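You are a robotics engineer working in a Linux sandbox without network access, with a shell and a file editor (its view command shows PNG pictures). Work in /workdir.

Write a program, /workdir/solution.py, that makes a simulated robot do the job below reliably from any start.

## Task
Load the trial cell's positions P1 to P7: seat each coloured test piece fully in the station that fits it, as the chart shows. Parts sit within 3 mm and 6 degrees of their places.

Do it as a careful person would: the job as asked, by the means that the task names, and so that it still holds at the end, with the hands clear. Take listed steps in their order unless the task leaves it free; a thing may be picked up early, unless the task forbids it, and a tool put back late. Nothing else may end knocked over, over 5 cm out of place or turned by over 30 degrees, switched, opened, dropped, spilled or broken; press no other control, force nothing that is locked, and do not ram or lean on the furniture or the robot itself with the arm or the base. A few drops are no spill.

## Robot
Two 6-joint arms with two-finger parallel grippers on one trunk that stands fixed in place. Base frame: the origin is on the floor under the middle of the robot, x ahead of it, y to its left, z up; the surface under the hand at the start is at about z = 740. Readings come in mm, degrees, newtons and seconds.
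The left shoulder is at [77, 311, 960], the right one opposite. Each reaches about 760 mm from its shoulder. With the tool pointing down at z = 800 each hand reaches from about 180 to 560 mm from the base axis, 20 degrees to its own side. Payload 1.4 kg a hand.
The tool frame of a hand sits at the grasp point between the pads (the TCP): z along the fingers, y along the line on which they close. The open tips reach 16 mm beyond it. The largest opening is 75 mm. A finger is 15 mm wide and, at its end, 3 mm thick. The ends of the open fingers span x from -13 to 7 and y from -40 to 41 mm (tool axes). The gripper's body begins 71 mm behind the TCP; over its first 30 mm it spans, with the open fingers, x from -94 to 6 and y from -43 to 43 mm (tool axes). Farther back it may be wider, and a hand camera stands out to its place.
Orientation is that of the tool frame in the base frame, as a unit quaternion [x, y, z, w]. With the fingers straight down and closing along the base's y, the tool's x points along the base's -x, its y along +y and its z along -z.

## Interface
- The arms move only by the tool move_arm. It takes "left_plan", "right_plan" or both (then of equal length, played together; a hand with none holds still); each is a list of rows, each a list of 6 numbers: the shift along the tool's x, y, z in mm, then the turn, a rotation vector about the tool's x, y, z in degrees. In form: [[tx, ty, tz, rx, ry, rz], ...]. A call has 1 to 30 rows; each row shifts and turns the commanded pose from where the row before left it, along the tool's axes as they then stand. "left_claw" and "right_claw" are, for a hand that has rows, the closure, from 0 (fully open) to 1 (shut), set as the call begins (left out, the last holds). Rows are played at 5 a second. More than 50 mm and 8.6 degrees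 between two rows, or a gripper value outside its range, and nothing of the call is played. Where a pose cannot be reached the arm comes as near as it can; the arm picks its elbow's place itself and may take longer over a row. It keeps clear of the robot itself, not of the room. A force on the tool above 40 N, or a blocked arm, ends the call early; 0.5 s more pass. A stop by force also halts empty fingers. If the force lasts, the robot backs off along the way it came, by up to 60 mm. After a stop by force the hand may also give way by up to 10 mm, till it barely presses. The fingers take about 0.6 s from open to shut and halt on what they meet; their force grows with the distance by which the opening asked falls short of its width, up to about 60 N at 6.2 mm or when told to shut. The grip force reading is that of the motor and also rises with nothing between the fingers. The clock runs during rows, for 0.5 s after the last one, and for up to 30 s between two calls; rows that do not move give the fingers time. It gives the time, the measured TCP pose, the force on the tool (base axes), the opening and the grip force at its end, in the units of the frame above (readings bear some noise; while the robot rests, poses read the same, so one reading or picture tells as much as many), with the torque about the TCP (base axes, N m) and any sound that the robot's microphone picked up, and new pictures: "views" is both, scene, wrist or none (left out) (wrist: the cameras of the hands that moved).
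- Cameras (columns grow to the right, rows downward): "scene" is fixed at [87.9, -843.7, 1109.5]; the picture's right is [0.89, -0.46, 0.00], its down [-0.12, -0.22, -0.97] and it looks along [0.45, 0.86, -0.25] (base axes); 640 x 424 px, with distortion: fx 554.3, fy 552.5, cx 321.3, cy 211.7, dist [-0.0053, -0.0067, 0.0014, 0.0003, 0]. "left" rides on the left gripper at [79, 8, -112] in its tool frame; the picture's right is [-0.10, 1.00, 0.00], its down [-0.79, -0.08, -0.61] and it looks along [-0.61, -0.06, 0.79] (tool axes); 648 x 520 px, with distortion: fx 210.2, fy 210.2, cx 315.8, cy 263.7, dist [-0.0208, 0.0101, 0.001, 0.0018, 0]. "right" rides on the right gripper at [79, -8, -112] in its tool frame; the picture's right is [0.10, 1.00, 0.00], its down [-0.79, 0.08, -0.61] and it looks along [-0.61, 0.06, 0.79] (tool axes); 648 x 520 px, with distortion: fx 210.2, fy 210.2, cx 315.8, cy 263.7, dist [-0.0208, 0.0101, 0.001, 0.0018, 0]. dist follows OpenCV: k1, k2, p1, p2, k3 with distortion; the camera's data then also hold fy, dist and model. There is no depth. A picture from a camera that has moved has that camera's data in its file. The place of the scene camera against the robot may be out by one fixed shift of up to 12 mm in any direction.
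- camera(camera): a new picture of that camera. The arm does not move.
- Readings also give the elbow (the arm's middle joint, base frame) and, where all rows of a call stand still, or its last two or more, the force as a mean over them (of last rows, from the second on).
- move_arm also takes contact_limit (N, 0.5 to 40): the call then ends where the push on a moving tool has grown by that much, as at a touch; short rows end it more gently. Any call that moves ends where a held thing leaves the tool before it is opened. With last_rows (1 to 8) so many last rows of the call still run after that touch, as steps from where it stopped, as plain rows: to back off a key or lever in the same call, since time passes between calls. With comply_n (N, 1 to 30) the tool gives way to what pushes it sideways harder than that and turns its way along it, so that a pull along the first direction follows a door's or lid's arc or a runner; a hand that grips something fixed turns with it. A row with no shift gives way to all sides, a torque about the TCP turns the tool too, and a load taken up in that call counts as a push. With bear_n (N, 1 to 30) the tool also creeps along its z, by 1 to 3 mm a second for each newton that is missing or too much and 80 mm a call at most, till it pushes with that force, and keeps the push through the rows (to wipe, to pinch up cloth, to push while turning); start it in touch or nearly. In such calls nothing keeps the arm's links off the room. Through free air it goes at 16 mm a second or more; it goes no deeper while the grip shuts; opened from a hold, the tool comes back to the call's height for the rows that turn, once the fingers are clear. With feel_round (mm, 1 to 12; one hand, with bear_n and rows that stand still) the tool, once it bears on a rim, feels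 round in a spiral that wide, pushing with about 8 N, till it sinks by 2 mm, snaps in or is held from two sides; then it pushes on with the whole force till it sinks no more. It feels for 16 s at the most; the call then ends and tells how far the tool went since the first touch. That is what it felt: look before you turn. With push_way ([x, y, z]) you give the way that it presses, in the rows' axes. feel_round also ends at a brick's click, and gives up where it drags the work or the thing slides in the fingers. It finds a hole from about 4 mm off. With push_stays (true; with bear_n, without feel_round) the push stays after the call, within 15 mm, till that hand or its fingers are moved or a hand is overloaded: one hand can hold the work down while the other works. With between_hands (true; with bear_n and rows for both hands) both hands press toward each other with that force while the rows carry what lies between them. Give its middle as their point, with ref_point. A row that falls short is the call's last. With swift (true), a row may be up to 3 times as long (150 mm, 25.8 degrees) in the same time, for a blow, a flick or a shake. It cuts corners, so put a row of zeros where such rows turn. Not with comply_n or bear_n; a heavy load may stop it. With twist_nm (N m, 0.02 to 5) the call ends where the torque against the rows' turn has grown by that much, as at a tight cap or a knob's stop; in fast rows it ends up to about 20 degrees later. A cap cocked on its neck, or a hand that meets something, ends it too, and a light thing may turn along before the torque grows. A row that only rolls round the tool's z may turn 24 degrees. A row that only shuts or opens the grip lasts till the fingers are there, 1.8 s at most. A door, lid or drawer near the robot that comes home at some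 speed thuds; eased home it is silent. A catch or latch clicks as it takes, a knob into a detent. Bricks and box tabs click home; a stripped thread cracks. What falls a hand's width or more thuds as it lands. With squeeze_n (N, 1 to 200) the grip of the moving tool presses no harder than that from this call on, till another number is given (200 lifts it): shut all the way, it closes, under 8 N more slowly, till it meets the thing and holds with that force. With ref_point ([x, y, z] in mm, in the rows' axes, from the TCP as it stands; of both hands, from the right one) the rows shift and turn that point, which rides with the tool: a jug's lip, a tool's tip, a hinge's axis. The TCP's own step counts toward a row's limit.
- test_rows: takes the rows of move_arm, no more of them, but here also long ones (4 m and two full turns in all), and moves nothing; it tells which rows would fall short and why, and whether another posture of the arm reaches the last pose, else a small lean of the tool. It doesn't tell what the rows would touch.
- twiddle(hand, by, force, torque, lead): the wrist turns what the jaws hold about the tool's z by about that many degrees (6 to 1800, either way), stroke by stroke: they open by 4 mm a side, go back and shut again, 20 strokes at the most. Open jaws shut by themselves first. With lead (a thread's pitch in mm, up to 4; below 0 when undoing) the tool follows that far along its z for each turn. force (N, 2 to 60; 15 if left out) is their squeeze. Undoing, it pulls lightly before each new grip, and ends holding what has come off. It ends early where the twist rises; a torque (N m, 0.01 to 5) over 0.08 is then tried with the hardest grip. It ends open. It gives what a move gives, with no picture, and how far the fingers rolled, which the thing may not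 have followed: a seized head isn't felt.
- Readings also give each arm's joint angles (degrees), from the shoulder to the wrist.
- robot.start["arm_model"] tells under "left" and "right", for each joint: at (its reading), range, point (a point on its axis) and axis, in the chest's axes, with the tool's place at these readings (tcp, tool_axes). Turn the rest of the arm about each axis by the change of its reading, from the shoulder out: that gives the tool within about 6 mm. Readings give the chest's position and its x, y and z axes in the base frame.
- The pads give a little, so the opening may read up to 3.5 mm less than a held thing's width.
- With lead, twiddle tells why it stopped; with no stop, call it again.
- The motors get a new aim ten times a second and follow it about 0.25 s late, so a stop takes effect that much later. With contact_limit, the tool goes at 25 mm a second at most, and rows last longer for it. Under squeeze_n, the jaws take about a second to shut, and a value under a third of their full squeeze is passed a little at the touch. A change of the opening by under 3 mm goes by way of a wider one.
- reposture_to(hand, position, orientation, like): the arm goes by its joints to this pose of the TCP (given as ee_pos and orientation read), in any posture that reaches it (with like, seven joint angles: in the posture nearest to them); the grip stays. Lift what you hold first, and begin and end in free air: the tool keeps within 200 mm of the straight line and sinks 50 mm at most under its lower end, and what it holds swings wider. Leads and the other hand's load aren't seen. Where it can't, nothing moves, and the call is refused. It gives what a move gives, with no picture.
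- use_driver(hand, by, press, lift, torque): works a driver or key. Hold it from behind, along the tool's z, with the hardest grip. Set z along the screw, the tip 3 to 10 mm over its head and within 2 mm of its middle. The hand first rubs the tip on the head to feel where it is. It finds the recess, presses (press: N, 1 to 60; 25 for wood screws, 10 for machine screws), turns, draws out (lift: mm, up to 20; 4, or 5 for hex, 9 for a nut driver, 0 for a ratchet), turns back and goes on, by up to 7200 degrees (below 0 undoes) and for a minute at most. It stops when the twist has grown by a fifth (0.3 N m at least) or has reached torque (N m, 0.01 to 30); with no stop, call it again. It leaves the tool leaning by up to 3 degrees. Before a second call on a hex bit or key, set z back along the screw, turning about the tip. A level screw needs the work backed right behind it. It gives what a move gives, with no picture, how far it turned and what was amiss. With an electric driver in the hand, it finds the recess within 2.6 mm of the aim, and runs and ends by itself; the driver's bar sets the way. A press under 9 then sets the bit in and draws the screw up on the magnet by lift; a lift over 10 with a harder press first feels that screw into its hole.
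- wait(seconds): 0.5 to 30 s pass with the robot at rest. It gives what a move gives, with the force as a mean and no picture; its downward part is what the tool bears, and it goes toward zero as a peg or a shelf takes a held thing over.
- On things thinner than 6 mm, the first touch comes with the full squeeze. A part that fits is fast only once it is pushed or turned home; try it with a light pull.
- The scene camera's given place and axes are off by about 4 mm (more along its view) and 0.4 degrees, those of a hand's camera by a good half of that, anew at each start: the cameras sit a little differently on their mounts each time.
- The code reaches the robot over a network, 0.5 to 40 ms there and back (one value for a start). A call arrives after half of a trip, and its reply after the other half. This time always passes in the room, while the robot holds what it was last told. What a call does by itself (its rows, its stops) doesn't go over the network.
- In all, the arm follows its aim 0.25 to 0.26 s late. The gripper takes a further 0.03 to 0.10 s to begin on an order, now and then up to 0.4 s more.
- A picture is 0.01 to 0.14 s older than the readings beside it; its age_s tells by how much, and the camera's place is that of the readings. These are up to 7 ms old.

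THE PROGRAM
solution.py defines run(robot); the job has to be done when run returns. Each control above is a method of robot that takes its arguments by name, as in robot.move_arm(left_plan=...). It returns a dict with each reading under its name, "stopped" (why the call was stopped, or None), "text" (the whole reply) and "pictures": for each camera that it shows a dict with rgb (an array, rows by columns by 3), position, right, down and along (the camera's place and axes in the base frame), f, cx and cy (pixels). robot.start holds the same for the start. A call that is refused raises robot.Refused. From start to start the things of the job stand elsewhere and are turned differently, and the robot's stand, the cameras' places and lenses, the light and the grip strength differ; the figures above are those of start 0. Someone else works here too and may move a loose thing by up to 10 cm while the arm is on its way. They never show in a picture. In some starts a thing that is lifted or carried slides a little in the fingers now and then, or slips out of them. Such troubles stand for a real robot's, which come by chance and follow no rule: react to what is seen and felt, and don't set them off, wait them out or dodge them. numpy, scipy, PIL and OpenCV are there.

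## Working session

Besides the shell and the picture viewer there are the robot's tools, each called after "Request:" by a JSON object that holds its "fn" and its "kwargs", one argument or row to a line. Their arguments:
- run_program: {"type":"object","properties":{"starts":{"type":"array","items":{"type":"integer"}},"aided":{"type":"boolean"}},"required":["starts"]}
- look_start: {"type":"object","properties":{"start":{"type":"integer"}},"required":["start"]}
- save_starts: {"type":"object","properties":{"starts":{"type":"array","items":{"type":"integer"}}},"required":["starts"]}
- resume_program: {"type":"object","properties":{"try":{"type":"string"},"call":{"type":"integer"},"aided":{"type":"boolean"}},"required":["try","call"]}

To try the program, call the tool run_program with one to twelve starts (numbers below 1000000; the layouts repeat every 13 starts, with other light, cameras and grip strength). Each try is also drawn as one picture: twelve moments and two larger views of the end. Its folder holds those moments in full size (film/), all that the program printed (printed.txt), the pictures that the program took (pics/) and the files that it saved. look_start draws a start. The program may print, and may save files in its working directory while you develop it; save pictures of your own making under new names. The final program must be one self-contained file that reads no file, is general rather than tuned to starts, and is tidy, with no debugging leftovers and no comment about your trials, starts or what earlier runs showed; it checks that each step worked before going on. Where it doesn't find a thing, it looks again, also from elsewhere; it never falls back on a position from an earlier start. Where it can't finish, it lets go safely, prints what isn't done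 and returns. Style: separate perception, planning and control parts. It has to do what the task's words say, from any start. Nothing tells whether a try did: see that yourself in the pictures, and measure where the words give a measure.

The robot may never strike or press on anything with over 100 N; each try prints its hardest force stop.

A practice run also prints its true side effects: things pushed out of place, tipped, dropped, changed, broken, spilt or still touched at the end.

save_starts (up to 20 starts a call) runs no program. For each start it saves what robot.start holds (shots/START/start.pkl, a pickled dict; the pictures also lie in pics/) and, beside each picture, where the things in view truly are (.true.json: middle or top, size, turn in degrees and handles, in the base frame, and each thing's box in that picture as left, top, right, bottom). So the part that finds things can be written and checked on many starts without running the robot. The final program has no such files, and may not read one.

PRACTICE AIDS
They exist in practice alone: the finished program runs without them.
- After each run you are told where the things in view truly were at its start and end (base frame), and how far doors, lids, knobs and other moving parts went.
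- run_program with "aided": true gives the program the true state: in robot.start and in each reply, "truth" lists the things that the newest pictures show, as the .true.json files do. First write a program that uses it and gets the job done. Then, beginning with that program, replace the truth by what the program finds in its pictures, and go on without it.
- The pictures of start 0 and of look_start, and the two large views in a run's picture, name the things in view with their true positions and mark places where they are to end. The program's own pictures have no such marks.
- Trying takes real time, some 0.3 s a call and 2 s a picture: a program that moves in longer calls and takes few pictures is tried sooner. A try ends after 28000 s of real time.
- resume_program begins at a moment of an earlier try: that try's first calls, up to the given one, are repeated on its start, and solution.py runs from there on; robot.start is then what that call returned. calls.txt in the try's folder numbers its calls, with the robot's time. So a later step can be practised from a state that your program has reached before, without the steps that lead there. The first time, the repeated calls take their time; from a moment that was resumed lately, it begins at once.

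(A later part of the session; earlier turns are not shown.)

```bash
cd /workdir; sed -n 1,330p runs/010_start5/log.txt | cut -c1-150
```

```text
   0.0 mount [ 0.5 -1.5  0.8  0.   0.1  0.2] 0.95
   0.0 mount [-0.9 -1.  -2.5  0.1 -0.3 -0.4] 0.86
   0.0 v1 l q0.83 n1963 [-17.5   5.3  -4.4   4.9  -0.6  -1.1] 
   0.0 v2 r q0.73 n1122 [ 17.1 -27.7  -8.   -2.7  -0.5   4. ] 
  10.6 v3 l q0.40 n2264 [13.5  3.1  6.2  0.3 -1.   0.6] UNREG
  16.5 v4 l q0.86 n2320 [-1.1  6.2 10.8  0.3  0.1  0. ] 
  23.5 v5 l q0.85 n2014 [-0.1 -0.4  1.1  0.1 -0.1 -0.2] 
  33.6 v6 r q0.80 n2188 [ 0.6 -5.6  3.4 -0.2  0.2 -0.1] 
  39.0 v7 r q0.77 n2335 [-0.5 -0.8 -0.5 -0.1  0.2  0.3] 
  46.5 v8 r q0.67 n1579 [-3.6 -2.7 -3.6  0.4 -0.2 -1. ] 
  46.5 cell [511.2 -29.9 752.4   0.    0.1  -3.5] L [ 3.1 -0.2 -0.9 -3.2 -1.8 -0.9  0.8 -0.4  0.6] R [-3.2 -0.7  0.9  3.4  1.  -2.5  0.5 -0.2  1. ]
  46.5    red slug [669.8 272.  766.4] 0.95 1.9
  46.5    blue block [ 499.8 -342.4  766.7] 0.93 1.5
  46.5    green bush [ 423.4 -289.   761. ] 0.83 2.1
  46.5    yellow plug [505.  375.7 768.2] 0.95 2.2
  46.5    white link [ 478.4 -482.6  752.7] 0.91 1.4
  46.5    orange shaft [477.7 299.7 754.7] 0.85 1.5
  46.5    purple key [572.3 403.1 764. ] 0.92 1.5
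  46.5 PLAN red slug left lean 35 w34 c1.3 [138. 311.  35.] -> None
  57.4 v9 l q0.79 n416 [-0.7 -0.8  4.3  0.2 -0.3 -0.2] 
  57.4   spot red slug 0.96 [140.8 311.4  13.6   0.   -0.3   0.3]
  62.9 v10 l q0.78 n369 [ 0.2 -0.6  1.5  0.1 -0.2 -0.3] 
  62.9   spot red slug 0.92 [141.  311.5  13.9   0.1  -0.1  -0.3]
  62.9   pick red slug h30 [-3.  -0.2 -2.1 -0.4 -0.6 -0.4]
  67.8 v11 l q0.72 n237 [-0.1 -1.6  0.3 -0.2 -0.3 -0.4] 
  67.8   spot red slug 0.87 [141.1 311.3  14.9   0.2  -0.1  -2.1]
  67.8   pick red slug h0 [-2.9 -1.  -1.6 -1.3 -0.  -1.5]
  69.2 GRIP red slug 32.6 want 34 at [13.5  0.9 19.7]
  71.6 v12 l q0.61 n435 [-0.1 -0.2  3.8 -0.1 -0.1 -0.1] 
  71.6   held q0.89 chg [-0.9 -0.   0.3  1.1  1.9  1.6]
  77.5 v13 l q0.88 n1895 [-1.1  0.1 -1.6  0.2 -0.  -0. ] 
  77.5   held q0.83 chg [ 0.4 -0.4 -0.5 -0.3 -0.3  0.3]
  82.6 v14 l q0.85 n1764 [-0.6 -0.3 -1.3  0.2  0.1 -0.2] 
  82.6   held q0.84 chg [ 0.1  0.  -0.3  0.   0.1  0. ]
  82.6   line_up [-4.3 -1.1 -5.4  0.   1.  -0.2] F [-0.5, 0.0, -1.4]
  85.9 v15 l q0.85 n1762 [-0.5  0.2 -0.2  0.2  0.1 -0.1] 
  85.9   held q0.82 chg [-0.1  0.   0.1 -0.1 -0.   0.1]
  85.9   line_up [-3.  -1.5 -6.4 -0.1  0.9 -0.2] F [1.0, -0.8, -2.0]
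  89.2 v16 l q0.85 n1779 [-0.3 -0.  -0.2  0.1  0.1 -0.2] 
  89.2   held q0.81 chg [ 0.4 -0.1 -0.4  0.  -0.3 -0. ]
  89.2   line_up [-1.5  2.8 -3.3  0.1  0.2  0.4] F [0.0, 0.0, -2.4]
  92.6 v17 l q0.86 n1788 [-1.   0.  -0.5  0.2  0.  -0.2] 
  92.6   held q0.84 chg [-0.1 -0.1  0.3 -0.1 -0.2  0.1]
  92.6   line_up [-0.4  2.1 -1.9  0.  -0.1  0.1] F [-0.1, 0.4, -1.7]
  95.9 v18 l q0.85 n1791 [ 0.  -0.   0.   0.1  0.1 -0.1] 
  95.9   held q0.85 chg [-0.1  0.1  0.1  0.   0.2 -0. ]
  95.9   line_up [-1.7  0.  -1.8 -0.   0.6 -0.1] F [0.2, -1.0, -1.4]
  99.3 v19 l q0.86 n1796 [-0.2 -0.  -0.2  0.   0.1 -0.1] 
  99.3   held q0.86 chg [-0.  -0.   0.1  0.  -0.1  0. ]
  99.3   line_up [-1.2  0.3 -1.1 -0.   0.1 -0. ] F [0.7, -0.3, -2.4]
 104.2 v20 l q0.86 n1740 [ 0.3 -0.2  0.2 -0.   0.  -0. ] 
 104.2   held q0.80 chg [ 0.1  0.  -0.3 -0.  -0.2  0. ]
 104.2   inside [ 1.8  0.1 17.3 -0.2 -0.6 -0.1] F [2.4, -0.7, 1.3]
 110.4 v21 l q0.87 n1803 [ 0.2 -0.  -0.2  0.1  0.2 -0.1] 
 110.4   held q0.85 chg [ 0.  -0.   0.1  0.1  0.  -0. ]
 110.4   line_up [ 0.5  1.3 -0.3  0.  -0.2  0. ] F [-0.1, 0.7, -1.2]
 113.8 v22 l q0.86 n1791 [ 0.3 -0.  -0.1  0.   0.  -0.1] 
 113.8   held q0.83 chg [-0.   0.  -0.   0.   0.1  0. ]
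 113.8   line_up [ 0.1  1.2 -1.9 -0.   0.1  0. ] F [1.0, -0.1, -2.2]
 117.1 v23 l q0.87 n1821 [ 0.7 -0.1 -0.2  0.1  0.2 -0.1] 
 117.1   held q0.83 chg [ 0.1  0.  -0.2  0.  -0.1  0. ]
 117.1   line_up [ 2.1  0.9  1.4 -0.1 -0.4 -0.1] F [2.8, -1.4, -1.2]
 120.5 v24 l q0.86 n1798 [ 0.3  0.  -0.1  0.1  0.1 -0. ] 
 120.5   held q0.84 chg [-0.1 -0.1  0.2 -0.  -0.1  0.1]
 120.5   line_up [-0.1  2.6 -0.1  0.2 -0.1  0.2] F [0.6, -0.6, -1.5]
 123.8 v25 l q0.86 n1821 [ 0.9  0.1 -0.   0.2  0.1 -0.1] 
 123.8   held q0.83 chg [ 0.1 -0.  -0.2 -0.1 -0.   0.1]
 123.8   line_up [ 2.7  1.6  1.8  0.1 -0.5  0.1] F [0.0, 0.2, -1.5]
 127.2 v26 l q0.86 n1796 [ 0.9  0.1 -0.1  0.1  0.  -0.1] 
 127.2   held q0.84 chg [-0.2  0.1  0.2  0.1  0.1 -0. ]
 127.2   line_up [ 0.3  1.  -0.6 -0.3  0.1  0.2] F [2.1, -1.3, -1.1]
 132.1 v27 l q0.85 n1719 [ 0.7  0.2  0.2  0.1  0.1 -0.1] 
 132.1   held q0.82 chg [-0.   0.1  0.2  0.1  0.3 -0.1]
 132.1   inside [ 0.6  0.4 11.8 -0.8  0.  -0.1] F [-2.4, 1.0, -1.5]
 136.5 v28 l q0.84 n1659 [-0.7  0.2  0.9 -0.   0.1  0.1] 
 136.5   held q0.81 chg [-0.1 -0.   0.2 -0.1  0.5  0.1]
 136.5   inside [ 1.2  0.2  2.3 -0.4  0.3 -0.2] F [-1.5, 0.4, 3.7]
 140.7 v29 l q0.84 n1657 [ 0.7  0.2  1.   0.1  0.1 -0. ] 
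 140.7   held q0.79 chg [ 2.3  0.7  7.5  0.5 21.7 -1.8]
 140.7   inside [-13.4  -1.3  -2.   -2.3  21.2   0.8] F [-2.7, 1.3, 5.2]
 147.9 v30 l q0.84 n1937 [-0.6  0.4 -1.3  0.4  0.1  0. ] 
 147.9   STATION red slug q0.87 n101 [ 0.8  0.1  2.   0.  -0.9  0.2]
 147.9 PLAN blue block right lean 55 w28 c3.3 [   7.1 -313.7   34.7] -> None
 159.2 v31 r q0.67 n1494 [-1.   0.5 -0.5  0.7  0.4  0.2] 
 159.2   spot green bush 0.70 [ -86.4 -276.9   10.3   -0.    -0.   -20.5]
 159.2   spot blue block 0.86 [   8.8 -312.8   14.     0.1    0.1   55.6]
 165.1 v32 r q0.65 n1202 [-0.1 -0.2 -1.2  0.5  0.3  0.3] 
 165.1   spot blue block 0.83 [   8.4 -311.4   14.1    0.1   -0.    60.4]
 165.1   pick blue block h31 [-0.4 -4.  -0.4  3.8  0.2  2.3]
 168.6 v33 r q0.69 n1132 [-0.2 -0.  -0.1  0.4  0.3  0.4] 
 168.6   spot blue block 0.79 [   8.  -313.9   15.6    0.     0.2   58.5]
 168.6   pick blue block h31 [ 0.3 -2.1  2.4 -1.2  0.1 -1.6]
 173.2 v34 r q0.56 n693 [-0.  -0.1  0.6  0.4  0.4  0.2] UNREG
 173.2 PLAN blue block right lean 55 w28 c3.2 [   7.4 -314.8   36. ] -> None
 176.4 v35 r q0.67 n1583 [-0.8  0.2  0.   0.3  0.4 -0. ] 
 176.4   spot green bush 0.71 [ -86.4 -277.2   10.6    0.    -0.   -20.1]
 176.4   spot blue block 0.88 [   8.5 -313.    14.     0.1    0.1   55.9]
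 182.4 v36 r q0.67 n1209 [ 0.3  0.9 -0.1  0.3  0.2  0.2] 
 182.4   spot blue block 0.84 [   9.2 -313.    15.    -0.     0.2   53.6]
 182.4   pick blue block h31 [ 0.9  0.5 -0.1 -2.2 -0.3 -1.4]
 187.3 v37 r q0.55 n789 [-0.5  1.5  0.3  0.4  0.2 -0.3] UNREG
 187.3   spot blue block 0.90 [   8.6 -312.6   15.2   -0.1   -0.    56.8]
 187.3   pick blue block h0 [-2.  -1.  -2.   2.4  0.1  1.8]
 188.5 GRIP blue block 27.5 want 28 at [18.   1.  14.6]
 190.9 v38 r q0.69 n1328 [ 1.7  0.3  0.2  0.5 -0.   0.5] 
 190.9   held q0.80 chg [-0.1  0.   0.1  0.  -0.   0.1]
 197.9 v39 r q0.81 n695 [-0.4  1.9  3.4 -0.1 -0.3  0.9] 
 197.9   held q0.79 chg [ 0.2 -0.1 -1.5 -0.7 -3.7 -0.1]
 204.0 v40 r q0.79 n709 [ 0.2  1.8  3.5  0.1 -0.1  0.6] 
 204.0   held q0.76 chg [-0.5  0.4  4.   1.1  9.5 -0.5]
 204.0   line_up [-13.2   1.   -7.6  -0.9  10.7  -0.4] F [-2.7, -2.0, -1.9]
 207.5 v41 r q0.77 n622 [ 2.1  0.  -0.8  0.3 -0.1  0.5] 
 207.5   held q0.79 chg [-0.3  0.2 -1.2  0.2 -5.   0.1]
 207.5   line_up [  4.   -0.  -13.1  -0.1  -3.2  -0.2] F [4.6, 2.9, -1.9]
 213.8 v42 r q0.79 n667 [ 0.8  0.2  0.5  0.3 -0.2  0.4] 
 213.8   held q0.79 chg [ 0.1 -0.   0.   0.   0.7 -0.1]
 213.8   line_up [-4.8  1.6 -7.7 -0.2  1.5  0.5] F [6.9, 5.9, 0.7]
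 217.1 v43 r q0.79 n663 [ 0.2  0.5  0.2  0.4 -0.2  0.4] 
 217.1   held q0.73 chg [-0.1  0.   0.1  0.   0.2 -0.1]
 217.1   line_up [-5.   0.7 -7.7 -0.2  1.4  0.2] F [2.2, 2.0, -1.2]
 220.4 v44 r q0.81 n650 [ 0.6 -0.  -0.2  0.3 -0.1  0.3] 
 220.4   held q0.78 chg [-0.1  0.   0.2 -0.   0.2  0. ]
 220.4   line_up [-4.7 -0.2 -7.6 -0.1  1.4  0.1] F [1.6, 1.6, -2.1]
 223.8 v45 r q0.75 n638 [ 0.1  0.2 -0.1  0.2 -0.2  0.3] 
 223.8   held q0.83 chg [-0.2 -0.   0.4 -0.1  0.3  0.2]
 223.8   line_up [-0.   0.3  2.3  0.3  0.1 -0.1] F [-0.3, -0.1, -1.4]
 229.0 v46 r q0.77 n630 [ 1.4  0.1 -0.5  0.1 -0.1  0.2] 
 229.0   held q0.82 chg [-0.2 -0.   0.1 -0.   0.1  0. ]
 229.0   inside [ 3.5  0.1 14.6  0.4 -0.9  0. ] F [0.1, -0.7, -1.6]
 233.8 v47 r q0.75 n668 [ 0.6  0.1  0.2  0.3 -0.1  0.2] 
 233.8   held q0.85 chg [ 0.   0.2 -2.2  0.2 -5.3 -0.4]
 233.8   inside [ 6.5 -0.2  5.  -0.1 -6.8 -0.1] F [2.0, 1.1, 0.1]
 238.4 v48 r q0.78 n658 [ 1.1  0.3  1.2  0.2 -0.   0.3] 
 238.4   held q0.75 chg [-0.  -0.1 -0.2 -0.1  0.   0.1]
 238.4   inside [ 6.1  0.2  4.6  0.1 -2.  -0.1] F [-0.4, -0.4, -0.2]
 243.6 v49 r q0.77 n660 [-0.  -0.2  1.2  0.  -0.1  0.3] 
 243.6   held q0.75 chg [-0.  -0.   0.  -0.1 -0.1  0.1]
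 243.6   inside [ 6.2  0.3  4.6  0.3 -2.3 -0. ] F [-4.7, -3.5, 2.3]
 250.8 v50 r q0.83 n554 [-0.5  0.7  2.2  0.2 -0.1  0.3] 
 250.8   STATION blue block q0.74 n93 [-0.1  0.1  2.3 -0.1 -1.3  0.3]
 250.8 PLAN green bush right lean 25 w34 c0.8 [ -73.2 -265.3   15.6] -> None
 258.0 v51 r q0.71 n678 [-0.5 -1.1 -2.7  0.2  0.1  0. ] 
 258.0   spot green bush 0.79 [ -85.  -275.7    8.9    0.3   -0.   -10.3]
 258.0 PLAN green bush right lean 25 w34 c0.6 [ -86.9 -275.8   16.1] -> None
 263.1 v52 r q0.62 n1592 [-1.5 -1.  -1.3  0.  -0.1 -0.3] 
 263.1   spot green bush 0.81 [ -85.4 -276.2    9.3    0.1   -0.1   19.5]
 268.4 v53 r q0.60 n1480 [-1.6 -0.8 -1.4 -0.  -0.1 -0.1] 
 268.4   spot green bush 0.80 [ -85.4 -276.1    9.1    0.1   -0.1   20.6]
 268.4   pick green bush h39 [-10.3  -2.1  -1.6   0.8  -1.3   1. ]
 272.0 v54 r q0.59 n1394 [-1.5 -0.7 -1.4 -0.1 -0.1 -0. ] UNREG
 272.0   spot green bush 0.79 [ -86.1 -277.9    9.4    0.1   -0.1   21.2]
 272.0   pick green bush h39 [-5.6 -1.5 -0.7  0.7 -0.9  0.8]
 277.9 v55 r q0.58 n993 [-1.  -0.1 -0.9 -0.1 -0.1 -0.1] UNREG
 277.9   spot green bush 0.76 [ -85.4 -277.6    9.9   -0.1   -0.1   -1.7]
 277.9   pick green bush h0 [-2.8 -1.9 -0.7  3.  -0.4  6.4]
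 281.3 v56 r q0.53 n913 [-1.1 -0.8 -1.5 -0.2 -0.1 -0.1] UNREG
 281.3   spot green bush 0.73 [ -84.8 -277.4    9.2    0.1   -0.1   -4.8]
 281.3   pick green bush h0 [-1.7 -0.6 -0.8 -1.2 -0.4 -2.8]
 283.1 GRIP green bush 32.9 want 34 at [3.2 0.6 8.1]
 285.6 v57 r q0.60 n1462 [-1.  -0.9 -1.8  0.1 -0.  -0.1] 
 285.6   held q0.73 chg [ 0.6  0.2 -0.9  0.1 -0.5  0.3]
 292.0 v58 r q0.81 n1110 [ 0.8  2.1  2.2 -0.2  0.3  0.3] 
 292.0   held q0.71 chg [ 0.1 -0.  -0.1  0.2  0.2 -0.2]
 297.4 v59 r q0.77 n1033 [-0.4  1.7  1.4 -0.   0.1  0.4] 
 297.4   held q0.66 chg [ 0.1 -0.  -0.1  0.4  0.3 -0.6]
 297.4   line_up [-2.7  0.7 -9.1 -0.2  1.2  0.5] F [-2.8, -1.2, -2.7]
 301.0 v60 r q0.77 n1062 [-1.4  1.6  1.4 -0.   0.1  0.4] 
 301.0   held q0.61 chg [ 0.1  0.  -0.1  0.1 -0.  -0.1]
 301.0   line_up [-1.8  0.8 -5.6 -0.   0.5  0.3] F [3.0, 2.5, -0.5]
 304.6 v61 r q0.76 n1103 [ 0.5  1.4  1.2 -0.   0.1  0.3] 
 304.6   held q0.62 chg [ 0.   0.1  0.  -0.   0.   0. ]
 304.6   line_up [-3.3  0.  -2.8  0.4  0.5 -0.1] F [-1.3, -1.6, -0.8]
 308.2 v62 r q0.79 n1104 [-0.8  1.6  1.1  0.   0.   0.3] 
 308.2   held q0.63 chg [ 0.  -0.  -0.  -0.  -0.1  0. ]
 308.2   line_up [-0.4 -1.8  4.2 -0.1 -0.3 -0.2] F [3.3, 2.4, 0.3]
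 312.0 v63 r q0.79 n1098 [-1.2  4.3  1.1 -0.6  0.   0.3] 
 312.0   held q0.71 chg [-0.3  0.   0.6 -0.1  0.5  0. ]
 312.0   line_up [-0.4 -2.1  0.4  0.1  0.6 -0.2] F [-6.5, -4.7, -2.2]
 315.9 v64 r q0.76 n1056 [-0.3  1.3  1.5  0.1  0.1  0.2] 
 315.9   held q0.66 chg [ 0.3 -0.1 -0.6 -0.  -0.4 -0. ]
 315.9   line_up [-2.5 -0.6 -8.3  0.3  0.4  0. ] F [5.7, 4.3, -0.8]
 320.9 v65 r q0.75 n996 [1.  1.3 1.5 0.1 0.  0.1] 
 320.9   held q0.64 chg [-0.   0.   0.   0.  -0.1  0. ]
 320.9   inside [ 0.  -0.7 25.8  0.2 -0.3  0.1] F [6.1, 4.6, 1.4]
 326.9 v66 r q0.71 n800 [0.6 1.  0.8 0.1 0.1 0.3] 
 326.9   held q0.65 chg [ 0.   0.1 -0.1 -0.   0.1  0. ]
 326.9   inside [ 0.2 -0.2  1.  -0.4 -0.4 -0.2] F [-2.2, -1.3, -0.7]
 334.4 v67 r q0.79 n1231 [-1.   0.4  0.4  0.1 -0.1  0.3] 
 334.4   STATION green bush q0.86 n166 [-0.1 -0.3  1.5  1.  -0.4  0.1]
 334.4 PLAN yellow plug left lean 20 w26 c0.7 [-33.  404.2  38. ] -> None
 345.7 v68 l q0.85 n713 [ 1.4  0.2  0.8  0.  -0.1 -0.1] 
 345.7   spot orange shaft 0.81 [-53.5 327.1   2.2   0.2   0.1  95.9]
 345.7   spot yellow plug 0.86 [-30.4 404.8  14.9   0.1  -0.1   6.3]
 351.2 v69 l q0.84 n601 [ 1.1 -0.5  0.5 -0.1 -0.  -0.1] 
 351.2   spot yellow plug 0.90 [-30.1 404.7  15.    0.1  -0.1   6.5]
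 351.2   pick yellow plug h30 [-11.1   1.   -4.9  -0.4  -1.6   0.1]
 356.1 v70 l q0.83 n590 [ 1.5 -0.6  0.9 -0.2 -0.2 -0.1] 
 356.1   spot yellow plug 0.92 [-30.1 404.8  15.   -0.   -0.1   7.7]
 356.1   pick yellow plug h30 [-4.4  0.2 -0.2  0.1 -0.8  1.1]
 360.9 v71 l q0.83 n478 [ 1.4 -0.5  0.8 -0.1 -0.1 -0.1] 
 360.9   spot yellow plug 0.93 [-29.7 404.5  15.3   0.1  -0.1   6.5]
 360.9   pick yellow plug h0 [-5.6  0.7 -3.6 -0.5 -1.  -1.2]
 364.0 v72 l q0.82 n491 [ 1.9 -0.5  0.6 -0.1 -0.1 -0.2] 
 364.0   spot yellow plug 0.92 [-30.  404.5  15.2   0.   -0.1  66.1]
 364.0   pick yellow plug h0 [-7.2  1.1 -3.2 -0.4 -1.3 -0.8]
 367.1 v73 l q0.81 n506 [ 1.  -0.9  0.4 -0.1 -0.  -0.1] 
 367.1   spot yellow plug 0.91 [-30.  404.5  15.4   0.   -0.1   6.9]
 367.1   pick yellow plug h0 [-8.6  1.4 -3.9 -0.  -1.2  0.6]
 370.6 v74 l q0.80 n484 [ 1.  -0.3  0.6 -0.1 -0.2 -0. ] 
 370.6   spot yellow plug 0.91 [-29.9 404.4  15.3   0.   -0.1   6.8]
 370.6   pick yellow plug h0 [-6.5  1.3 -2.9 -0.3 -1.2 -0.1]
 371.7 GRIP yellow plug 25.1 want 26 at [12.8 -1.4 24.2]
 374.0 v75 l q0.83 n707 [ 0.1  0.1  0.2 -0.1 -0.2 -0. ] 
 374.0   held q0.88 chg [-1.6  0.1  1.3  1.   1.9 -0.3]
 379.1 v76 l q0.88 n1370 [-0.7  1.5 -1.4  0.1  0.2  0.2] 
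 379.1   held q0.72 chg [-0.7 -0.1  0.7  0.2  1.7 -0.1]
 384.9 v77 l q0.84 n1403 [-0.9  0.7 -1.2  0.2  0.2  0.2] 
 384.9   held q0.72 chg [-0.3 -0.2  0.4  0.2 -0.2  0.8]
 384.9   line_up [-1.  -1.4 -0.8  0.   0.1 -1. ] F [0.7, -0.2, -1.2]
 388.4 v78 l q0.84 n1401 [-1.1  0.2 -1.4  0.2  0.1  0.1] 
 388.4   held q0.74 chg [ 0.2  0.1 -0.3  0.1 -0.   0.1]
 388.4   line_up [ 1.3  1.2  1.8 -0.2 -0.1 -0.1] F [5.2, -3.0, 0.6]
 391.7 v79 l q0.83 n1424 [-1.2  0.7 -0.5  0.1  0.1  0.1] 
 391.7   held q0.72 chg [ 0.6  0.2 -1.2  0.2 -0.4 -0. ]
 391.7   line_up [-3.   1.3 -0.3 -0.1 -0.1  0.1] F [-0.5, 0.2, -0.8]
 395.1 v80 l q0.84 n1396 [ 0.   0.8 -0.6  0.2  0.2  0.2] 
 395.1   held q0.80 chg [-0.2  0.   0.4  0.   0.   0. ]
 395.1   line_up [ 2.   1.8 -1.   0.1 -0.2  0. ] F [-2.1, 1.8, -1.2]
 398.4 v81 l q0.83 n1434 [-0.1  0.3 -0.6  0.1  0.3  0.2] 
 398.4   held q0.76 chg [ 0.4 -0.1 -0.1 -0.2  1.5  0.2]
 398.4   line_up [-6.   1.4 -4.9  0.4  2.2  0.1] F [-0.1, 1.3, -1.9]
 401.8 v82 l q0.83 n1401 [-1.4  0.6 -0.5  0.   0.   0.1] 
 401.8   held q0.74 chg [ 0.7  0.1 -1.   0.   0.8  0.2]
 401.8   line_up [-5.5  0.4 -4.1  0.1  1.4 -0.2] F [-2.8, 2.0, -3.0]
 406.3 v83 l q0.87 n1281 [-0.6 -0.2 -0.4  0.1  0.1  0.2] 
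 406.3   held q0.78 chg [ 1.9  0.1 -1.3  0.1 -6.2 -0.4]
 406.3   inside [10.2 -0.2 22.  -0.2 -7.4  0.2] F [-2.0, 1.7, 0.3]
 413.3 v84 l q0.86 n1416 [-0.9  1.3  0.7  0.2  0.2  0.2] 
 413.3   held q0.78 chg [-1.9 -0.2  0.6 -0.3  2.9  0.2]
 413.3   line_up [4.3 2.7 6.9 0.4 1.7 0.2] F [-1.1, 1.3, -1.7]
 416.6 v85 l q0.84 n1396 [-0.   0.6 -0.2  0.   0.1  0.1] 
 416.6   held q0.80 chg [-1.2  0.3  1.8 -0.3  2.  -1.2]
 416.6   line_up [-2.  -3.  -7.1 -0.3  2.8  1. ] F [4.3, -2.8, -0.1]
 420.4 v86 l q0.84 n1375 [ 0.   0.3 -0.5  0.1  0.   0. ] 
 420.4   held q0.70 chg [-0.6 -0.2  1.2  0.5  0.6  0.8]
 420.4   line_up [ 0.6 -0.9 -2.  -0.2  0.8 -1.1] F [4.7, -3.7, -0.6]
 424.2 v87 l q0.83 n1401 [-0.2  0.1 -0.5  0.   0.2  0.2] 
 424.2   held q0.73 chg [ 2.8  0.2 -4.  -0.5  2.2  0.4]
 424.2   line_up [-8.8  0.5 -0.4  0.4  2.7 -0.2] F [2.7, -2.0, -0.6]
 427.8 v88 l q0.85 n1349 [ 0.7 -0.2 -0.4  0.1  0.1  0. ] 
 427.8   held q0.77 chg [-3.1 -0.1  4.2  0.7 -2.  -0.6]
 427.8   line_up [ 2.7 -0.3 -5.2 -0.7 -1.7  0.1] F [1.4, -2.0, -0.9]
 431.3 v89 l q0.84 n1359 [-0.5  0.2 -0.   0.2  0.   0. ] 
 431.3   held q0.78 chg [ 0.1  0.1 -0.2  0.  -0.1 -0. ]
 431.3   line_up [ 3.3  2.9  1.9 -0.1 -1.   0.4] F [-4.3, 2.0, -3.5]
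 436.6 v90 l q0.85 n1345 [-0.6 -0.   0.   0.1  0.1  0. ] 
 436.6   held q0.71 chg [ 1.9  0.1 -2.7 -0.9  1.6 -0.9]
 436.6   inside [-1.1  1.2 19.4  0.3  1.1  1.2] F [-4.9, 2.4, -0.7]
 443.1 v91 l q0.85 n1338 [-0.7  0.3 -0.5  0.   0.1  0.1] 
 443.1   held q0.71 chg [-1.9 -0.2  2.7  0.7 -1.5  0.5]
 443.1   line_up [ 3.8 -0.1 -5.  -0.4 -1.3 -0.6] F [2.3, -1.3, -1.9]
 446.6 v92 l q0.83 n1370 [-0.4  0.5 -0.5  0.1  0.1  0.1] 
 446.6   held q0.74 chg [ 0.  -0.  -0.  -0.1 -0.1  0.1]
 446.6   line_up [ 2.3  0.7  0.2  0.2 -0.5 -0. ] F [3.0, -2.5, -1.1]
 449.9 v93 l q0.83 n1383 [ 0.3 -0.1 -0.4  0.1  0.1  0.1] 
 449.9   held q0.77 chg [-0.  -0.   0.1  0.1  0.   0.1]
 449.9   line_up [-0.1  0.2  0.2 -0.  -0.2 -0.1] F [1.3, -1.7, -1.2]
 455.0 v94 l q0.86 n1323 [ 0.6 -0.3 -0.1  0.   0.  -0.1] 
 455.0   held q0.69 chg [ 1.6  0.1 -2.3 -0.3  1.2 -0.1]
 455.0   inside [ 1.7  1.7 19.4  0.1  0.6  0.2] F [1.3, -0.6, 1.1]
 461.8 v95 l q0.85 n1364 [-0.2 -0.1 -0.7 -0.   0.1  0. ] 
 461.8   held q0.76 chg [ 2.5  0.  -1.9 -0.2 -6.5 -0.3]
 461.8   line_up [ 0.3  0.8 -3.5 -0.1 -5.9  0.1] F [5.6, -3.5, -0.9]
 465.4 v96 l q0.87 n1346 [-1.1  1.3  0.8  0.2 -0.2  0.2] 
 465.4   held q0.73 chg [-1.6 -0.  -0.7 -0.2  2.7 -0.1]
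 465.4   line_up [ 9.   3.  11.3  0.   0.6  0.7] F [2.6, -2.0, -0.1]
 471.0 v97 l q0.84 n1380 [-0.5  0.8  0.   0.1  0.   0.1] 
 471.0   held q0.71 chg [-1.7 -0.1  4.1  0.8  2.7  1. ]
 471.0   line_up [-1.8 -1.8 -8.3 -0.5  3.4 -1.5] F [-0.2, -0.3, -2.2]
 474.6 v98 l q0.84 n1342 [-0.3  0.2 -0.3  0.1 -0.   0. ] 
 474.6   held q0.76 chg [-0.5 -0.1  0.7  0.1 -0.   0. ]
 474.6   line_up [ 6.4  2.5  4.7 -0.  -0.7  0.1] F [1.5, -0.1, -0.7]
 477.9 v99 l q0.83 n1391 [-0.3  0.2 -0.3  0.  -0.1  0.1] 
 477.9   held q0.76 chg [ 4.6  0.1 -4.1 -0.5 -5.7 -0.7]
 477.9   line_up [-0.9  0.8  1.4 -0.  -5.5  0.6] F [2.7, -1.6, -0.9]
 481.4 v100 l q0.84 n1389 [0.1 1.  1.7 0.2 0.  0.1] 
 481.4   held q0.77 chg [-1.9 -0.1 -0.2 -0.3  3.3  0.1]
 481.4   line_up [ 1.  -0.2  1.1  0.1  2.6  0.1] F [-4.5, 3.5, -2.5]
 486.5 v101 l q0.87 n1329 [-0.6  1.2  0.8  0.  -0.1  0.1] 
 486.5   held q0.73 chg [ 1.4  0.2  1.1  0.3 -3.5 -0.8]
 486.5   inside [ 1.5 -0.7  4.5 -0.3 -2.9  0.5] F [-5.1, 2.8, -3.4]
 490.5 v102 l q0.84 n1350 [0.1 1.  2.1 0.1 0.  0.1] 
 490.5   held q0.69 chg [-1.9  0.1  1.4 -0.4  7.3 -0.2]
 490.5   inside [-3.5 -0.   7.2  0.2  7.   0.2] F [0.6, 0.1, -0.7]
 495.3 v103 l q0.86 n1319 [-1.   0.3  0.8  0.1  0.2  0. ] 
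 495.3   held q0.70 chg [ 1.9 -0.  -1.1  0.4 -6.9  0.2]
 495.3   inside [ 1.9 -0.6  2.4  0.  -4.9 -0.8] F [-5.2, 1.0, 3.6]
 500.4 v104 l q0.86 n1344 [-0.2  1.3  3.6 -0.1  0.1  0. ] 
 500.4   held q0.72 chg [-1.1 -0.   0.2 -1.   7.5  0.2]
 500.4   inside [-4.4  0.5  3.5  0.9  7.2  0.2] F [-10.8, 7.4, 0.8]
 507.9 v105 l q0.87 n1316 [-0.2  0.9  0.4  0.  -0.2 -0.1] 
 507.9   STATION yellow plug q0.76 n103 [-0.6  0.   0.2  3.3 -1.4 -1. ]
 507.9 PLAN orange shaft left lean 35 w30 c3.9 [-54.1 331.3  14.1] -> None
 515.7 v106 l q0.86 n1075 [-0.4 -0.5 -0.7 -0.2 -0.3 -0.1] 
 515.7   spot orange shaft 0.81 [-53.6 325.3   2.2   0.3  -0.   96. ]
 521.7 v107 l q0.86 n781 [-0.6 -0.5 -0.5 -0.2 -0.2 -0.2] 
 521.7   spot orange shaft 0.78 [-53.5 325.9   2.8   0.3  -0.1  96. ]
 521.7   pick orange shaft h27 [-3.4  9.2 -2.6 -1.1  0.6  1.2]
 525.1 v108 l q0.86 n760 [ 0.8  0.1  0.1 -0.2 -0.5 -0.3] 
 525.1   spot orange shaft 0.80 [-53.6 325.6   2.3   0.3  -0.1  95.9]
 525.1   pick orange shaft h27 [-1.1  4.9 -0.8 -0.7  0.4  0.8]
 528.5 v109 l q0.87 n768 [ 0.6 -0.1  0.3 -0.2 -0.4 -0.2] 
 528.5   spot orange shaft 0.80 [-53.6 325.7   2.5   0.3  -0.1  95.9]
 528.5   pick orange shaft h27 [-1.7  5.1 -2.4 -0.7  0.3  0.7]
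 533.3 v110 l q0.91 n634 [ 0.2  0.1  0.  -0.2 -0.2 -0.3] 
 533.3   spot orange shaft 0.78 [-53.5 325.7   2.5   0.1  -0.   95.8]
 533.3   pick orange shaft h0 [-4.5  3.8 -5.3 -0.8  0.3  0.5]
 536.6 v111 l q0.91 n628 [ 0.5 -0.2  0.1 -0.3 -0.3 -0.3] 
 536.6 PLAN orange shaft left lean 35 w30 c3.9 [-53.9 330.2  14.5] -> None
 539.8 v112 l q0.84 n1056 [ 0.5 -0.5 -0.1 -0.5 -0.2 -0.3] 
 539.8   spot orange shaft 0.81 [-53.6 326.    2.5   0.3  -0.1  95.8]
 545.5 v113 l q0.87 n766 [ 1.1 -0.3 -0.3 -0.2 -0.5 -0.2] 
 545.5   spot orange shaft 0.79 [-53.8 325.6   2.6   0.3  -0.1  96.1]
 545.5   pick orange shaft h27 [-0.3  2.1 -0.3 -0.2 -0.2  0.1]
 550.1 v114 l q0.90 n612 [ 0.9  0.1  0.1 -0.3 -0.3 -0.2] 
 550.1 PLAN orange shaft left lean 35 w30 c3.8 [-54.3 330.1  14.5] -> None
 553.4 v115 l q0.82 n1086 [ 1.4 -0.2  0.9 -0.5 -0.3 -0.3] 
 553.4   spot orange shaft 0.82 [-53.9 326.1   2.5   0.2  -0.1  95.9]
 559.3 v116 l q0.88 n780 [ 0.1 -0.1 -0.5 -0.2 -0.2 -0.2] 
 559.3   spot orange shaft 0.80 [-53.4 325.8   2.6   0.3  -0.1  96. ]
```

```bash
cd /workdir; sed -n 330,700p runs/010_start5/log.txt | grep -v " v[0-9]* [lr] q0.[6-9]" | cut -c1-130
```

```text
 559.3   spot orange shaft 0.80 [-53.4 325.8   2.6   0.3  -0.1  96. ]
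 559.3   pick orange shaft h27 [-1.9  3.3 -1.1 -0.5 -0.1  0.2]
 563.8   spot orange shaft 0.78 [-53.6 326.    2.5   0.1  -0.   95.8]
 563.8   pick orange shaft h0 [-3.6  2.2 -3.1 -0.6  0.   0.1]
 566.8   spot orange shaft 0.76 [-53.6 325.9   2.9   0.1  -0.   96. ]
 566.8   pick orange shaft h0 [-2.2  0.9 -1.1 -0.2  0.   0.2]
 568.5 GRIP orange shaft 28.9 want 30 at [ 5.4 -1.  13.4]
 570.9   held q0.84 chg [ 0.2  0.1 -0.4  0.3  0.5 -0.4]
 576.7   held q0.83 chg [ 0.4 -0.1 -0.1  0.2  0.4  0.1]
 581.8   held q0.87 chg [ 0.3  0.  -0.4  0.1  0.2 -0. ]
 581.8   line_up [ 5.1 -3.7  1.5  0.1 -0.6  0.6] F [-1.2, 0.7, -0.9]
 585.2   held q0.87 chg [ 0.1  0.  -0.2  0.1  0.1  0. ]
 585.2   line_up [ 2.6 -3.5  3.5  0.1 -0.3  0.3] F [-0.6, -0.3, -1.0]
 588.6   held q0.86 chg [-0.  -0.   0.   0.1 -0.1  0.1]
 588.6   line_up [ 1.9  0.  -1.2  0.  -0.3 -0.2] F [0.5, -0.6, -1.0]
 592.0   held q0.83 chg [-0.1  0.   0.2 -0.1  0.1 -0.1]
 592.0   line_up [ 2.  -6.2  1.5 -0.2 -0.1  0.8] F [1.8, -1.1, -1.4]
 595.3   held q0.85 chg [-0.1 -0.   0.1  0.1 -0.1  0.1]
 595.3   line_up [ 2.8 -1.1 -3.1  0.3 -0.3  0. ] F [-0.9, -0.7, -1.5]
 598.6   held q0.85 chg [ 0.1 -0.  -0.1  0.   0.1  0.1]
 598.6   line_up [ 1.  -0.7 -1.1 -0.1 -0.3  0.1] F [3.5, -2.0, -1.4]
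 603.5   held q0.87 chg [ 0.1  0.  -0.1  0.1  0.1  0. ]
 603.5   inside [ 0.3 -2.7 13.  -0.3  0.3  0.3] F [-1.9, 2.4, -0.6]
 609.8   held q0.86 chg [ 0.1 -0.  -0.1 -0.  -0.1 -0. ]
 609.8   line_up [ 0.9 -1.5 -2.5  0.1 -0.2  0.1] F [0.7, 0.3, -1.2]
 613.1   held q0.86 chg [-0.3 -0.   0.4 -0.  -0.   0. ]
 613.1   line_up [ 0.8 -0.7 -3.5 -0.1 -0.3  0.2] F [-2.9, 1.8, -1.9]
 616.5   held q0.86 chg [ 0.2  0.  -0.2 -0.   0.1 -0. ]
 616.5   line_up [ 1.3 -1.7 -0.6  0.1 -0.3  0.2] F [3.5, -2.3, -1.3]
 619.9   held q0.84 chg [-0.1  0.   0.1 -0.  -0.   0. ]
 619.9   line_up [-0.2 -0.6 -0.4  0.  -0.1  0.2] F [4.0, -3.2, -1.8]
 624.8   held q0.85 chg [-0.1  0.   0.1  0.   0.   0. ]
 624.8   inside [-0.  -2.1 14.7 -0.4  0.4  0.3] F [-0.3, 0.7, 0.8]
 631.0   held q0.85 chg [ 0.1 -0.  -0.1  0.  -0.1 -0. ]
 631.0   line_up [ 0.8 -2.1 -0.6 -0.1 -0.1  0.2] F [-1.0, 1.2, -2.3]
 634.3   held q0.85 chg [ 0.1 -0.  -0.1  0.   0.  -0. ]
 634.3   line_up [-0.2 -2.1  0.9 -0.   0.1  0.2] F [5.7, -3.1, -1.5]
 637.8   held q0.83 chg [-0.1 -0.   0.1  0.  -0.1  0. ]
 637.8   line_up [ 2.  -0.6 -2.4 -0.  -0.1  0.1] F [7.3, -3.4, -0.3]
 641.1   held q0.85 chg [-0.   0.   0.  -0.  -0.  -0.1]
 641.1   line_up [ 1.6 -0.9 -0.9 -0.1 -0.1  0.3] F [-3.3, 1.3, -2.3]
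 644.5   held q0.86 chg [ 0.1  0.  -0.1 -0.   0.1  0. ]
 644.5   line_up [ 1.9 -1.5 -0.6 -0.1 -0.   0.2] F [-3.8, 1.7, -2.4]
 647.8   held q0.87 chg [ 0.  -0.  -0.1  0.1 -0.   0. ]
 647.8   line_up [ 0.3 -1.3  2.4 -0.2  0.2 -0. ] F [1.4, -0.5, -0.9]
 653.1   held q0.86 chg [ 0.   0.  -0.  -0.   0.1  0. ]
 653.1   inside [-0.3 -1.1 17.7 -0.3  0.4  0.3] F [-2.6, 2.1, 0.3]
 659.1   held q0.86 chg [ 0.  0. -0. -0. -0. -0.]
 659.1   line_up [-1.6 -1.6  3.  -0.3  0.2  0.2] F [1.9, -1.6, -1.7]
 662.4   held q0.86 chg [-0.1 -0.   0.2  0.  -0.   0. ]
 662.4   line_up [-0.2 -0.2  0.1 -0.1 -0.1  0.3] F [3.9, -2.2, -0.9]
 667.5   held q0.89 chg [ 0.1  0.  -0.1 -0.1  0.1 -0. ]
 667.5   inside [ 0.4 -0.2 12.4 -0.2  0.2  0.2] F [-1.4, -0.4, -1.9]
 673.8   held q0.86 chg [ 0.  -0.  -0.   0.  -0.1  0. ]
 673.8   line_up [ 0.5  0.3  1.3  0.  -0.1  0.1] F [-3.7, 1.6, -2.1]
 678.9   held q0.86 chg [ 0.   0.  -0.1 -0.  -0.   0. ]
 678.9   inside [-5.5  0.1 18.2 -0.1  1.5 -0.3] F [-2.5, 0.7, -0.1]
 685.0   held q0.86 chg [-0.1 -0.   0.2  0.   0.  -0. ]
 685.0   line_up [-0.8 -1.2  1.  -0.3  0.   0.1] F [-0.4, 0.5, -1.5]
 688.3   held q0.86 chg [ 0.  0. -0. -0. -0. -0.]
 688.3   line_up [-0.  -0.7  0.6 -0.1 -0.   0.1] F [6.1, -3.0, -0.6]
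 693.4   held q0.86 chg [-0.1 -0.   0.1  0.1  0.   0. ]
 693.4   inside [ 1.1 -1.1 12.8 -0.2  0.3  0.1] F [0.7, 0.2, -0.6]
 700.0 PLAN orange shaft left lean 32 w30 c17.4 [ -0.9 -60.9  35. ] -> None
 705.8 PLAN purple key left lean 60 w44 c4.7 [ 30.7 435.1  31.3] -> None
 721.0   spot purple key 0.88 [ 35.8 436.9  11.6  -0.1  -0.  105.5]
 726.6   spot purple key 0.90 [ 35.2 437.1  11.4   0.2   0.1 106.1]
 726.6   pick purple key h27 [-9.8 -5.3 -4.9  1.1 -2.  -0.1]
 731.8   spot purple key 0.84 [ 35.8 436.7  11.7   0.1   0.1 105.6]
 731.8   pick purple key h27 [-2.5 -1.1 -3.4 -0.5 -0.7 -0.2]
 736.7   spot purple key 0.98 [ 35.6 436.5  11.6  -0.   -0.  105.4]
 736.7   pick purple key h0 [-7.  -0.4 -2.8 -0.2 -0.6 -0.2]
 740.0   spot purple key 0.96 [ 35.5 436.6  11.7  -0.1   0.  105.5]
 740.0   pick purple key h0 [-4.5 -3.4 -4.1  0.3 -0.7 -0.2]
 743.3   spot purple key 0.95 [ 35.4 436.7  11.5  -0.   -0.  105.3]
 743.3   pick purple key h0 [-3.2 -4.6 -1.7  0.3 -0.6 -0.2]
 746.3   spot purple key 0.92 [ 35.3 436.8  11.8  -0.1   0.  105.6]
 746.3   pick purple key h0 [-1.4 -3.2 -2.2  0.7 -0.4  0.1]
 748.0 GRIP purple key 43.4 want 44 at [16.8  3.4 17.1]
 750.5   held q0.93 chg [-0.1  0.1  0.4 -0.1  0.3 -0.1]
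 759.0   held q0.90 chg [ 0.1  0.  -0.1 -0.  -0.2 -0. ]
 764.2   held q0.89 chg [-0.  -0.   0.   0.  -0.2  0.1]
 764.2   line_up [ 5.3 -1.5 -1.9  0.7 -0.9 -0. ] F [1.2, -0.7, -0.6]
 767.5   held q0.88 chg [ 0. -0.  0.  0.  0.  0.]
 767.5   line_up [ 5.6  1.  -4.3  0.7 -0.7 -0.1] F [2.0, -1.8, -1.0]
 770.9   held q0.90 chg [-0.   0.  -0.  -0.1 -0.  -0.1]
 770.9   line_up [ 4.7  0.7 -3.7  0.7 -0.6  0.4] F [2.7, -1.8, -1.3]
 774.2   held q0.88 chg [ 0.1 -0.  -0.1  0.   0.1  0.1]
 774.2   line_up [-1.2  0.3  0.3  0.3 -0.3  0.1] F [0.6, -0.6, -1.4]
 779.4   held q0.86 chg [-0.1  0.   0.   0.1 -0.  -0. ]
 779.4   inside [-4.4 -2.6 25.6 -0.7  0.5 -0.2] F [0.4, 0.5, 0.0]
 785.4   held q0.89 chg [ 0.1  0.  -0.  -0.1  0.1 -0.2]
 785.4   line_up [-1.1  1.4 -2.7  0.5 -0.1  0. ] F [1.5, -0.8, -1.4]
 788.9   held q0.88 chg [-0.1 -0.   0.1  0.  -0.   0.1]
 788.9   line_up [ 3.7  1.6 -4.8  0.2 -0.5  0.2] F [-1.4, 1.0, -2.1]
 792.3   held q0.87 chg [ 0.  -0.1 -0.   0.1 -0.3  0.2]
 792.3   line_up [ 0.6  0.3 -1.3 -0.  -0.2  0.1] F [2.6, -2.2, -2.1]
 797.3   held q0.87 chg [ 0.1  0.1  0.1 -0.1  0.2 -0.3]
 797.3   inside [-2.7 -1.  24.4 -0.3  0.7 -0. ] F [-4.0, 3.6, 0.0]
 803.3   held q0.88 chg [ 0.  -0.  -0.1 -0.  -0.   0.1]
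 803.3   line_up [-1.5  1.  -2.7  0.3 -0.4 -0.3] F [5.4, -4.6, -0.7]
 806.6   held q0.88 chg [-0.  -0.   0.   0.1 -0.2  0.2]
 806.6   line_up [-0.6  1.1 -0.8 -0.1 -0.3 -0.1] F [4.0, -3.5, -1.0]
 810.0   held q0.88 chg [ 0.1 -0.  -0.   0.1  0.1 -0. ]
 810.0   line_up [-3.2  1.3  1.   0.2  0.3 -0.1] F [1.5, -1.3, -1.7]
 813.5   held q0.87 chg [-0.   0.  -0.   0.   0.1  0. ]
 813.5   line_up [-1.4 -0.2  2.1  0.1  0.  -0.1] F [2.0, -3.4, -2.4]
 819.0   held q0.89 chg [-0.   0.1  0.1  0.  -0.  -0. ]
 819.0   inside [-5.8 -6.1 27.3 -1.4  1.1 -0.1] F [1.3, -0.7, 0.0]
 825.1   held q0.89 chg [-0.  -0.1  0.   0.  -0.   0.1]
 825.1   line_up [-0.   0.8 -2.4  0.  -0.2  0. ] F [4.2, -2.8, -1.9]
 828.5   held q0.88 chg [-0.  -0.  -0.   0.1 -0.2  0.1]
 828.5   line_up [-1.   0.  -1.4 -0.2 -0.  -0.3] F [4.7, -3.0, -1.4]
 831.8   held q0.88 chg [ 0.1  0.  -0.1  0.  -0.   0. ]
 831.8   line_up [ 0.5  1.3  0.2  0.1 -0.2 -0.1] F [2.0, -1.6, -1.2]
 835.3   held q0.87 chg [-0.1  0.1  0.   0.   0.1 -0.2]
 835.3   line_up [-0.5 -4.3  7.8 -0.4  0.4  0.2] F [2.1, -1.6, -1.5]
 838.7   held q0.89 chg [ 0.1 -0.  -0.1 -0.   0.  -0. ]
 838.7   line_up [-2.  -0.6  4.2 -0.1  0.2 -0. ] F [-0.4, 1.4, -2.2]
 842.1   held q0.89 chg [ 0.   0.  -0.  -0.  -0.1 -0.1]
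 842.1   line_up [-4.6  0.1  4.5 -0.4  0.5 -0.1] F [1.5, -1.2, -1.0]
 848.1   held q0.87 chg [-0.1  0.   0.1 -0.1 -0.1 -0. ]
 848.1   inside [-2.3 -1.5 22.2 -0.7  0.5 -0.1] F [-1.3, 0.5, -0.5]
 854.1   held q0.86 chg [ 0.1  0.1 -0.1 -0.1  0.2 -0.2]
 854.1   line_up [-0.8  1.5 -3.1  0.4 -0.3  0.2] F [1.5, 0.2, -2.5]
 857.5   held q0.84 chg [-0.  -0.1  0.1 -0.1  0.2  0.1]
 857.5   line_up [ 1.3  3.  -5.8  0.2 -0.3  0. ] F [2.8, -2.3, -2.4]
 861.0   held q0.88 chg [-0. -0.  0. -0. -0. -0.]
 861.0   line_up [-3.7 -1.9  3.  -0.   0.3 -0. ] F [4.2, -4.1, -1.6]
 864.4   held q0.89 chg [-0.  -0.   0.  -0.1 -0.2  0. ]
 864.4   line_up [ 0.3  0.5 -1.9 -0.  -0.2  0.1] F [3.4, -3.0, -2.3]
 869.1   held q0.88 chg [-0.  -0.1  0.   0.1  0.1  0.2]
 869.1   inside [-5.9 -3.4 26.1 -1.   0.7 -0.6] F [-4.7, 4.3, -1.1]
 875.2   held q0.87 chg [-0.   0.   0.   0.   0.1 -0.1]
 875.2   line_up [ 0.6  2.8 -5.   0.4 -0.1 -0. ] F [-3.8, 2.7, -2.0]
 878.6   held q0.87 chg [ 0.  -0.  -0.   0.  -0.   0.1]
 878.6   line_up [-1.7 -0.4 -0.2  0.2  0.  -0. ] F [4.4, -4.1, -0.5]
 882.0   held q0.87 chg [ 0.   0.1 -0.1  0.   0.  -0.1]
 882.0   line_up [-3.  -1.2  3.6 -0.2  0.4  0. ] F [-0.4, -1.4, -1.3]
 885.3   held q0.87 chg [ 0.   0.  -0.  -0.  -0.1 -0.1]
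 885.3   line_up [-3.1 -0.9  3.6 -0.4  0.3 -0.1] F [-0.1, -0.1, -1.5]
 888.7   held q0.87 chg [ 0.   0.  -0.  -0.  -0.1 -0. ]
 888.7   line_up [-4.  -1.3  5.  -0.4  0.4 -0.1] F [2.5, -2.8, -1.2]
 892.0   held q0.88 chg [ 0.   0.  -0.   0.  -0.1 -0. ]
 892.0   line_up [-4.3 -1.3  5.1 -0.5  0.4 -0.2] F [2.8, -2.1, -1.1]
 897.8   held q0.86 chg [-0.  -0.   0.  -0.   0.1  0. ]
 897.8   inside [-5.4 -3.1 24.5 -1.   0.7 -0.4] F [2.9, -3.7, 0.4]
1069.5 v206 r q0.00 n0 [0. 0. 0. 0. 0. 0.] UNREG
1110.0 v209 l q0.00 n0 [0. 0. 0. 0. 0. 0.] UNREG
1121.7 PLAN white link right lean 5 w24 c1.8 [  -5.8 -451.6   18.1] -> None
1129.2 v211 r q0.00 n0 [0. 0. 0. 0. 0. 0.] UNREG
1129.2   spot white link 0.87 [  -3.6 -456.8   -0.3   -0.2    0.   108.6]
1134.7 v212 r q0.00 n0 [0. 0. 0. 0. 0. 0.] UNREG
1134.7 PLAN white link right lean 5 w24 c1.8 [  -4.4 -454.5   17.5] -> None
1139.3 v213 r q0.00 n0 [0. 0. 0. 0. 0. 0.] UNREG
1139.3   spot white link 0.85 [  -4.  -457.8   -0.2   -0.1    0.   108.3]
1144.8 v214 r q0.00 n0 [0. 0. 0. 0. 0. 0.] UNREG
1144.8 PLAN white link right lean 5 w24 c1.8 [  -4.8 -455.4   17.6] -> None
1149.4 v215 r q0.00 n0 [0. 0. 0. 0. 0. 0.] UNREG
1149.4   spot white link 0.88 [  -3.4 -456.2   -0.5   -0.2    0.   108.5]
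1154.9 v216 r q0.00 n0 [0. 0. 0. 0. 0. 0.] UNREG
1154.9 PLAN white link right lean 5 w24 c1.8 [  -4.2 -453.9   17.3] -> None
1159.5 v217 r q0.00 n0 [0. 0. 0. 0. 0. 0.] UNREG
1159.5   spot white link 0.86 [  -3.5 -456.1   -0.4   -0.1    0.   108.4]
1164.8 v218 r q0.00 n0 [0. 0. 0. 0. 0. 0.] UNREG
1164.8 PLAN white link right lean 5 w24 c1.8 [  -4.3 -453.8   17.4] -> None
1169.4 v219 r q0.00 n0 [0. 0. 0. 0. 0. 0.] UNREG
1169.4   spot white link 0.83 [  -3.6 -456.2   -0.5   -0.1    0.   108.5]
1174.8 v220 r q0.00 n0 [0. 0. 0. 0. 0. 0.] UNREG
```

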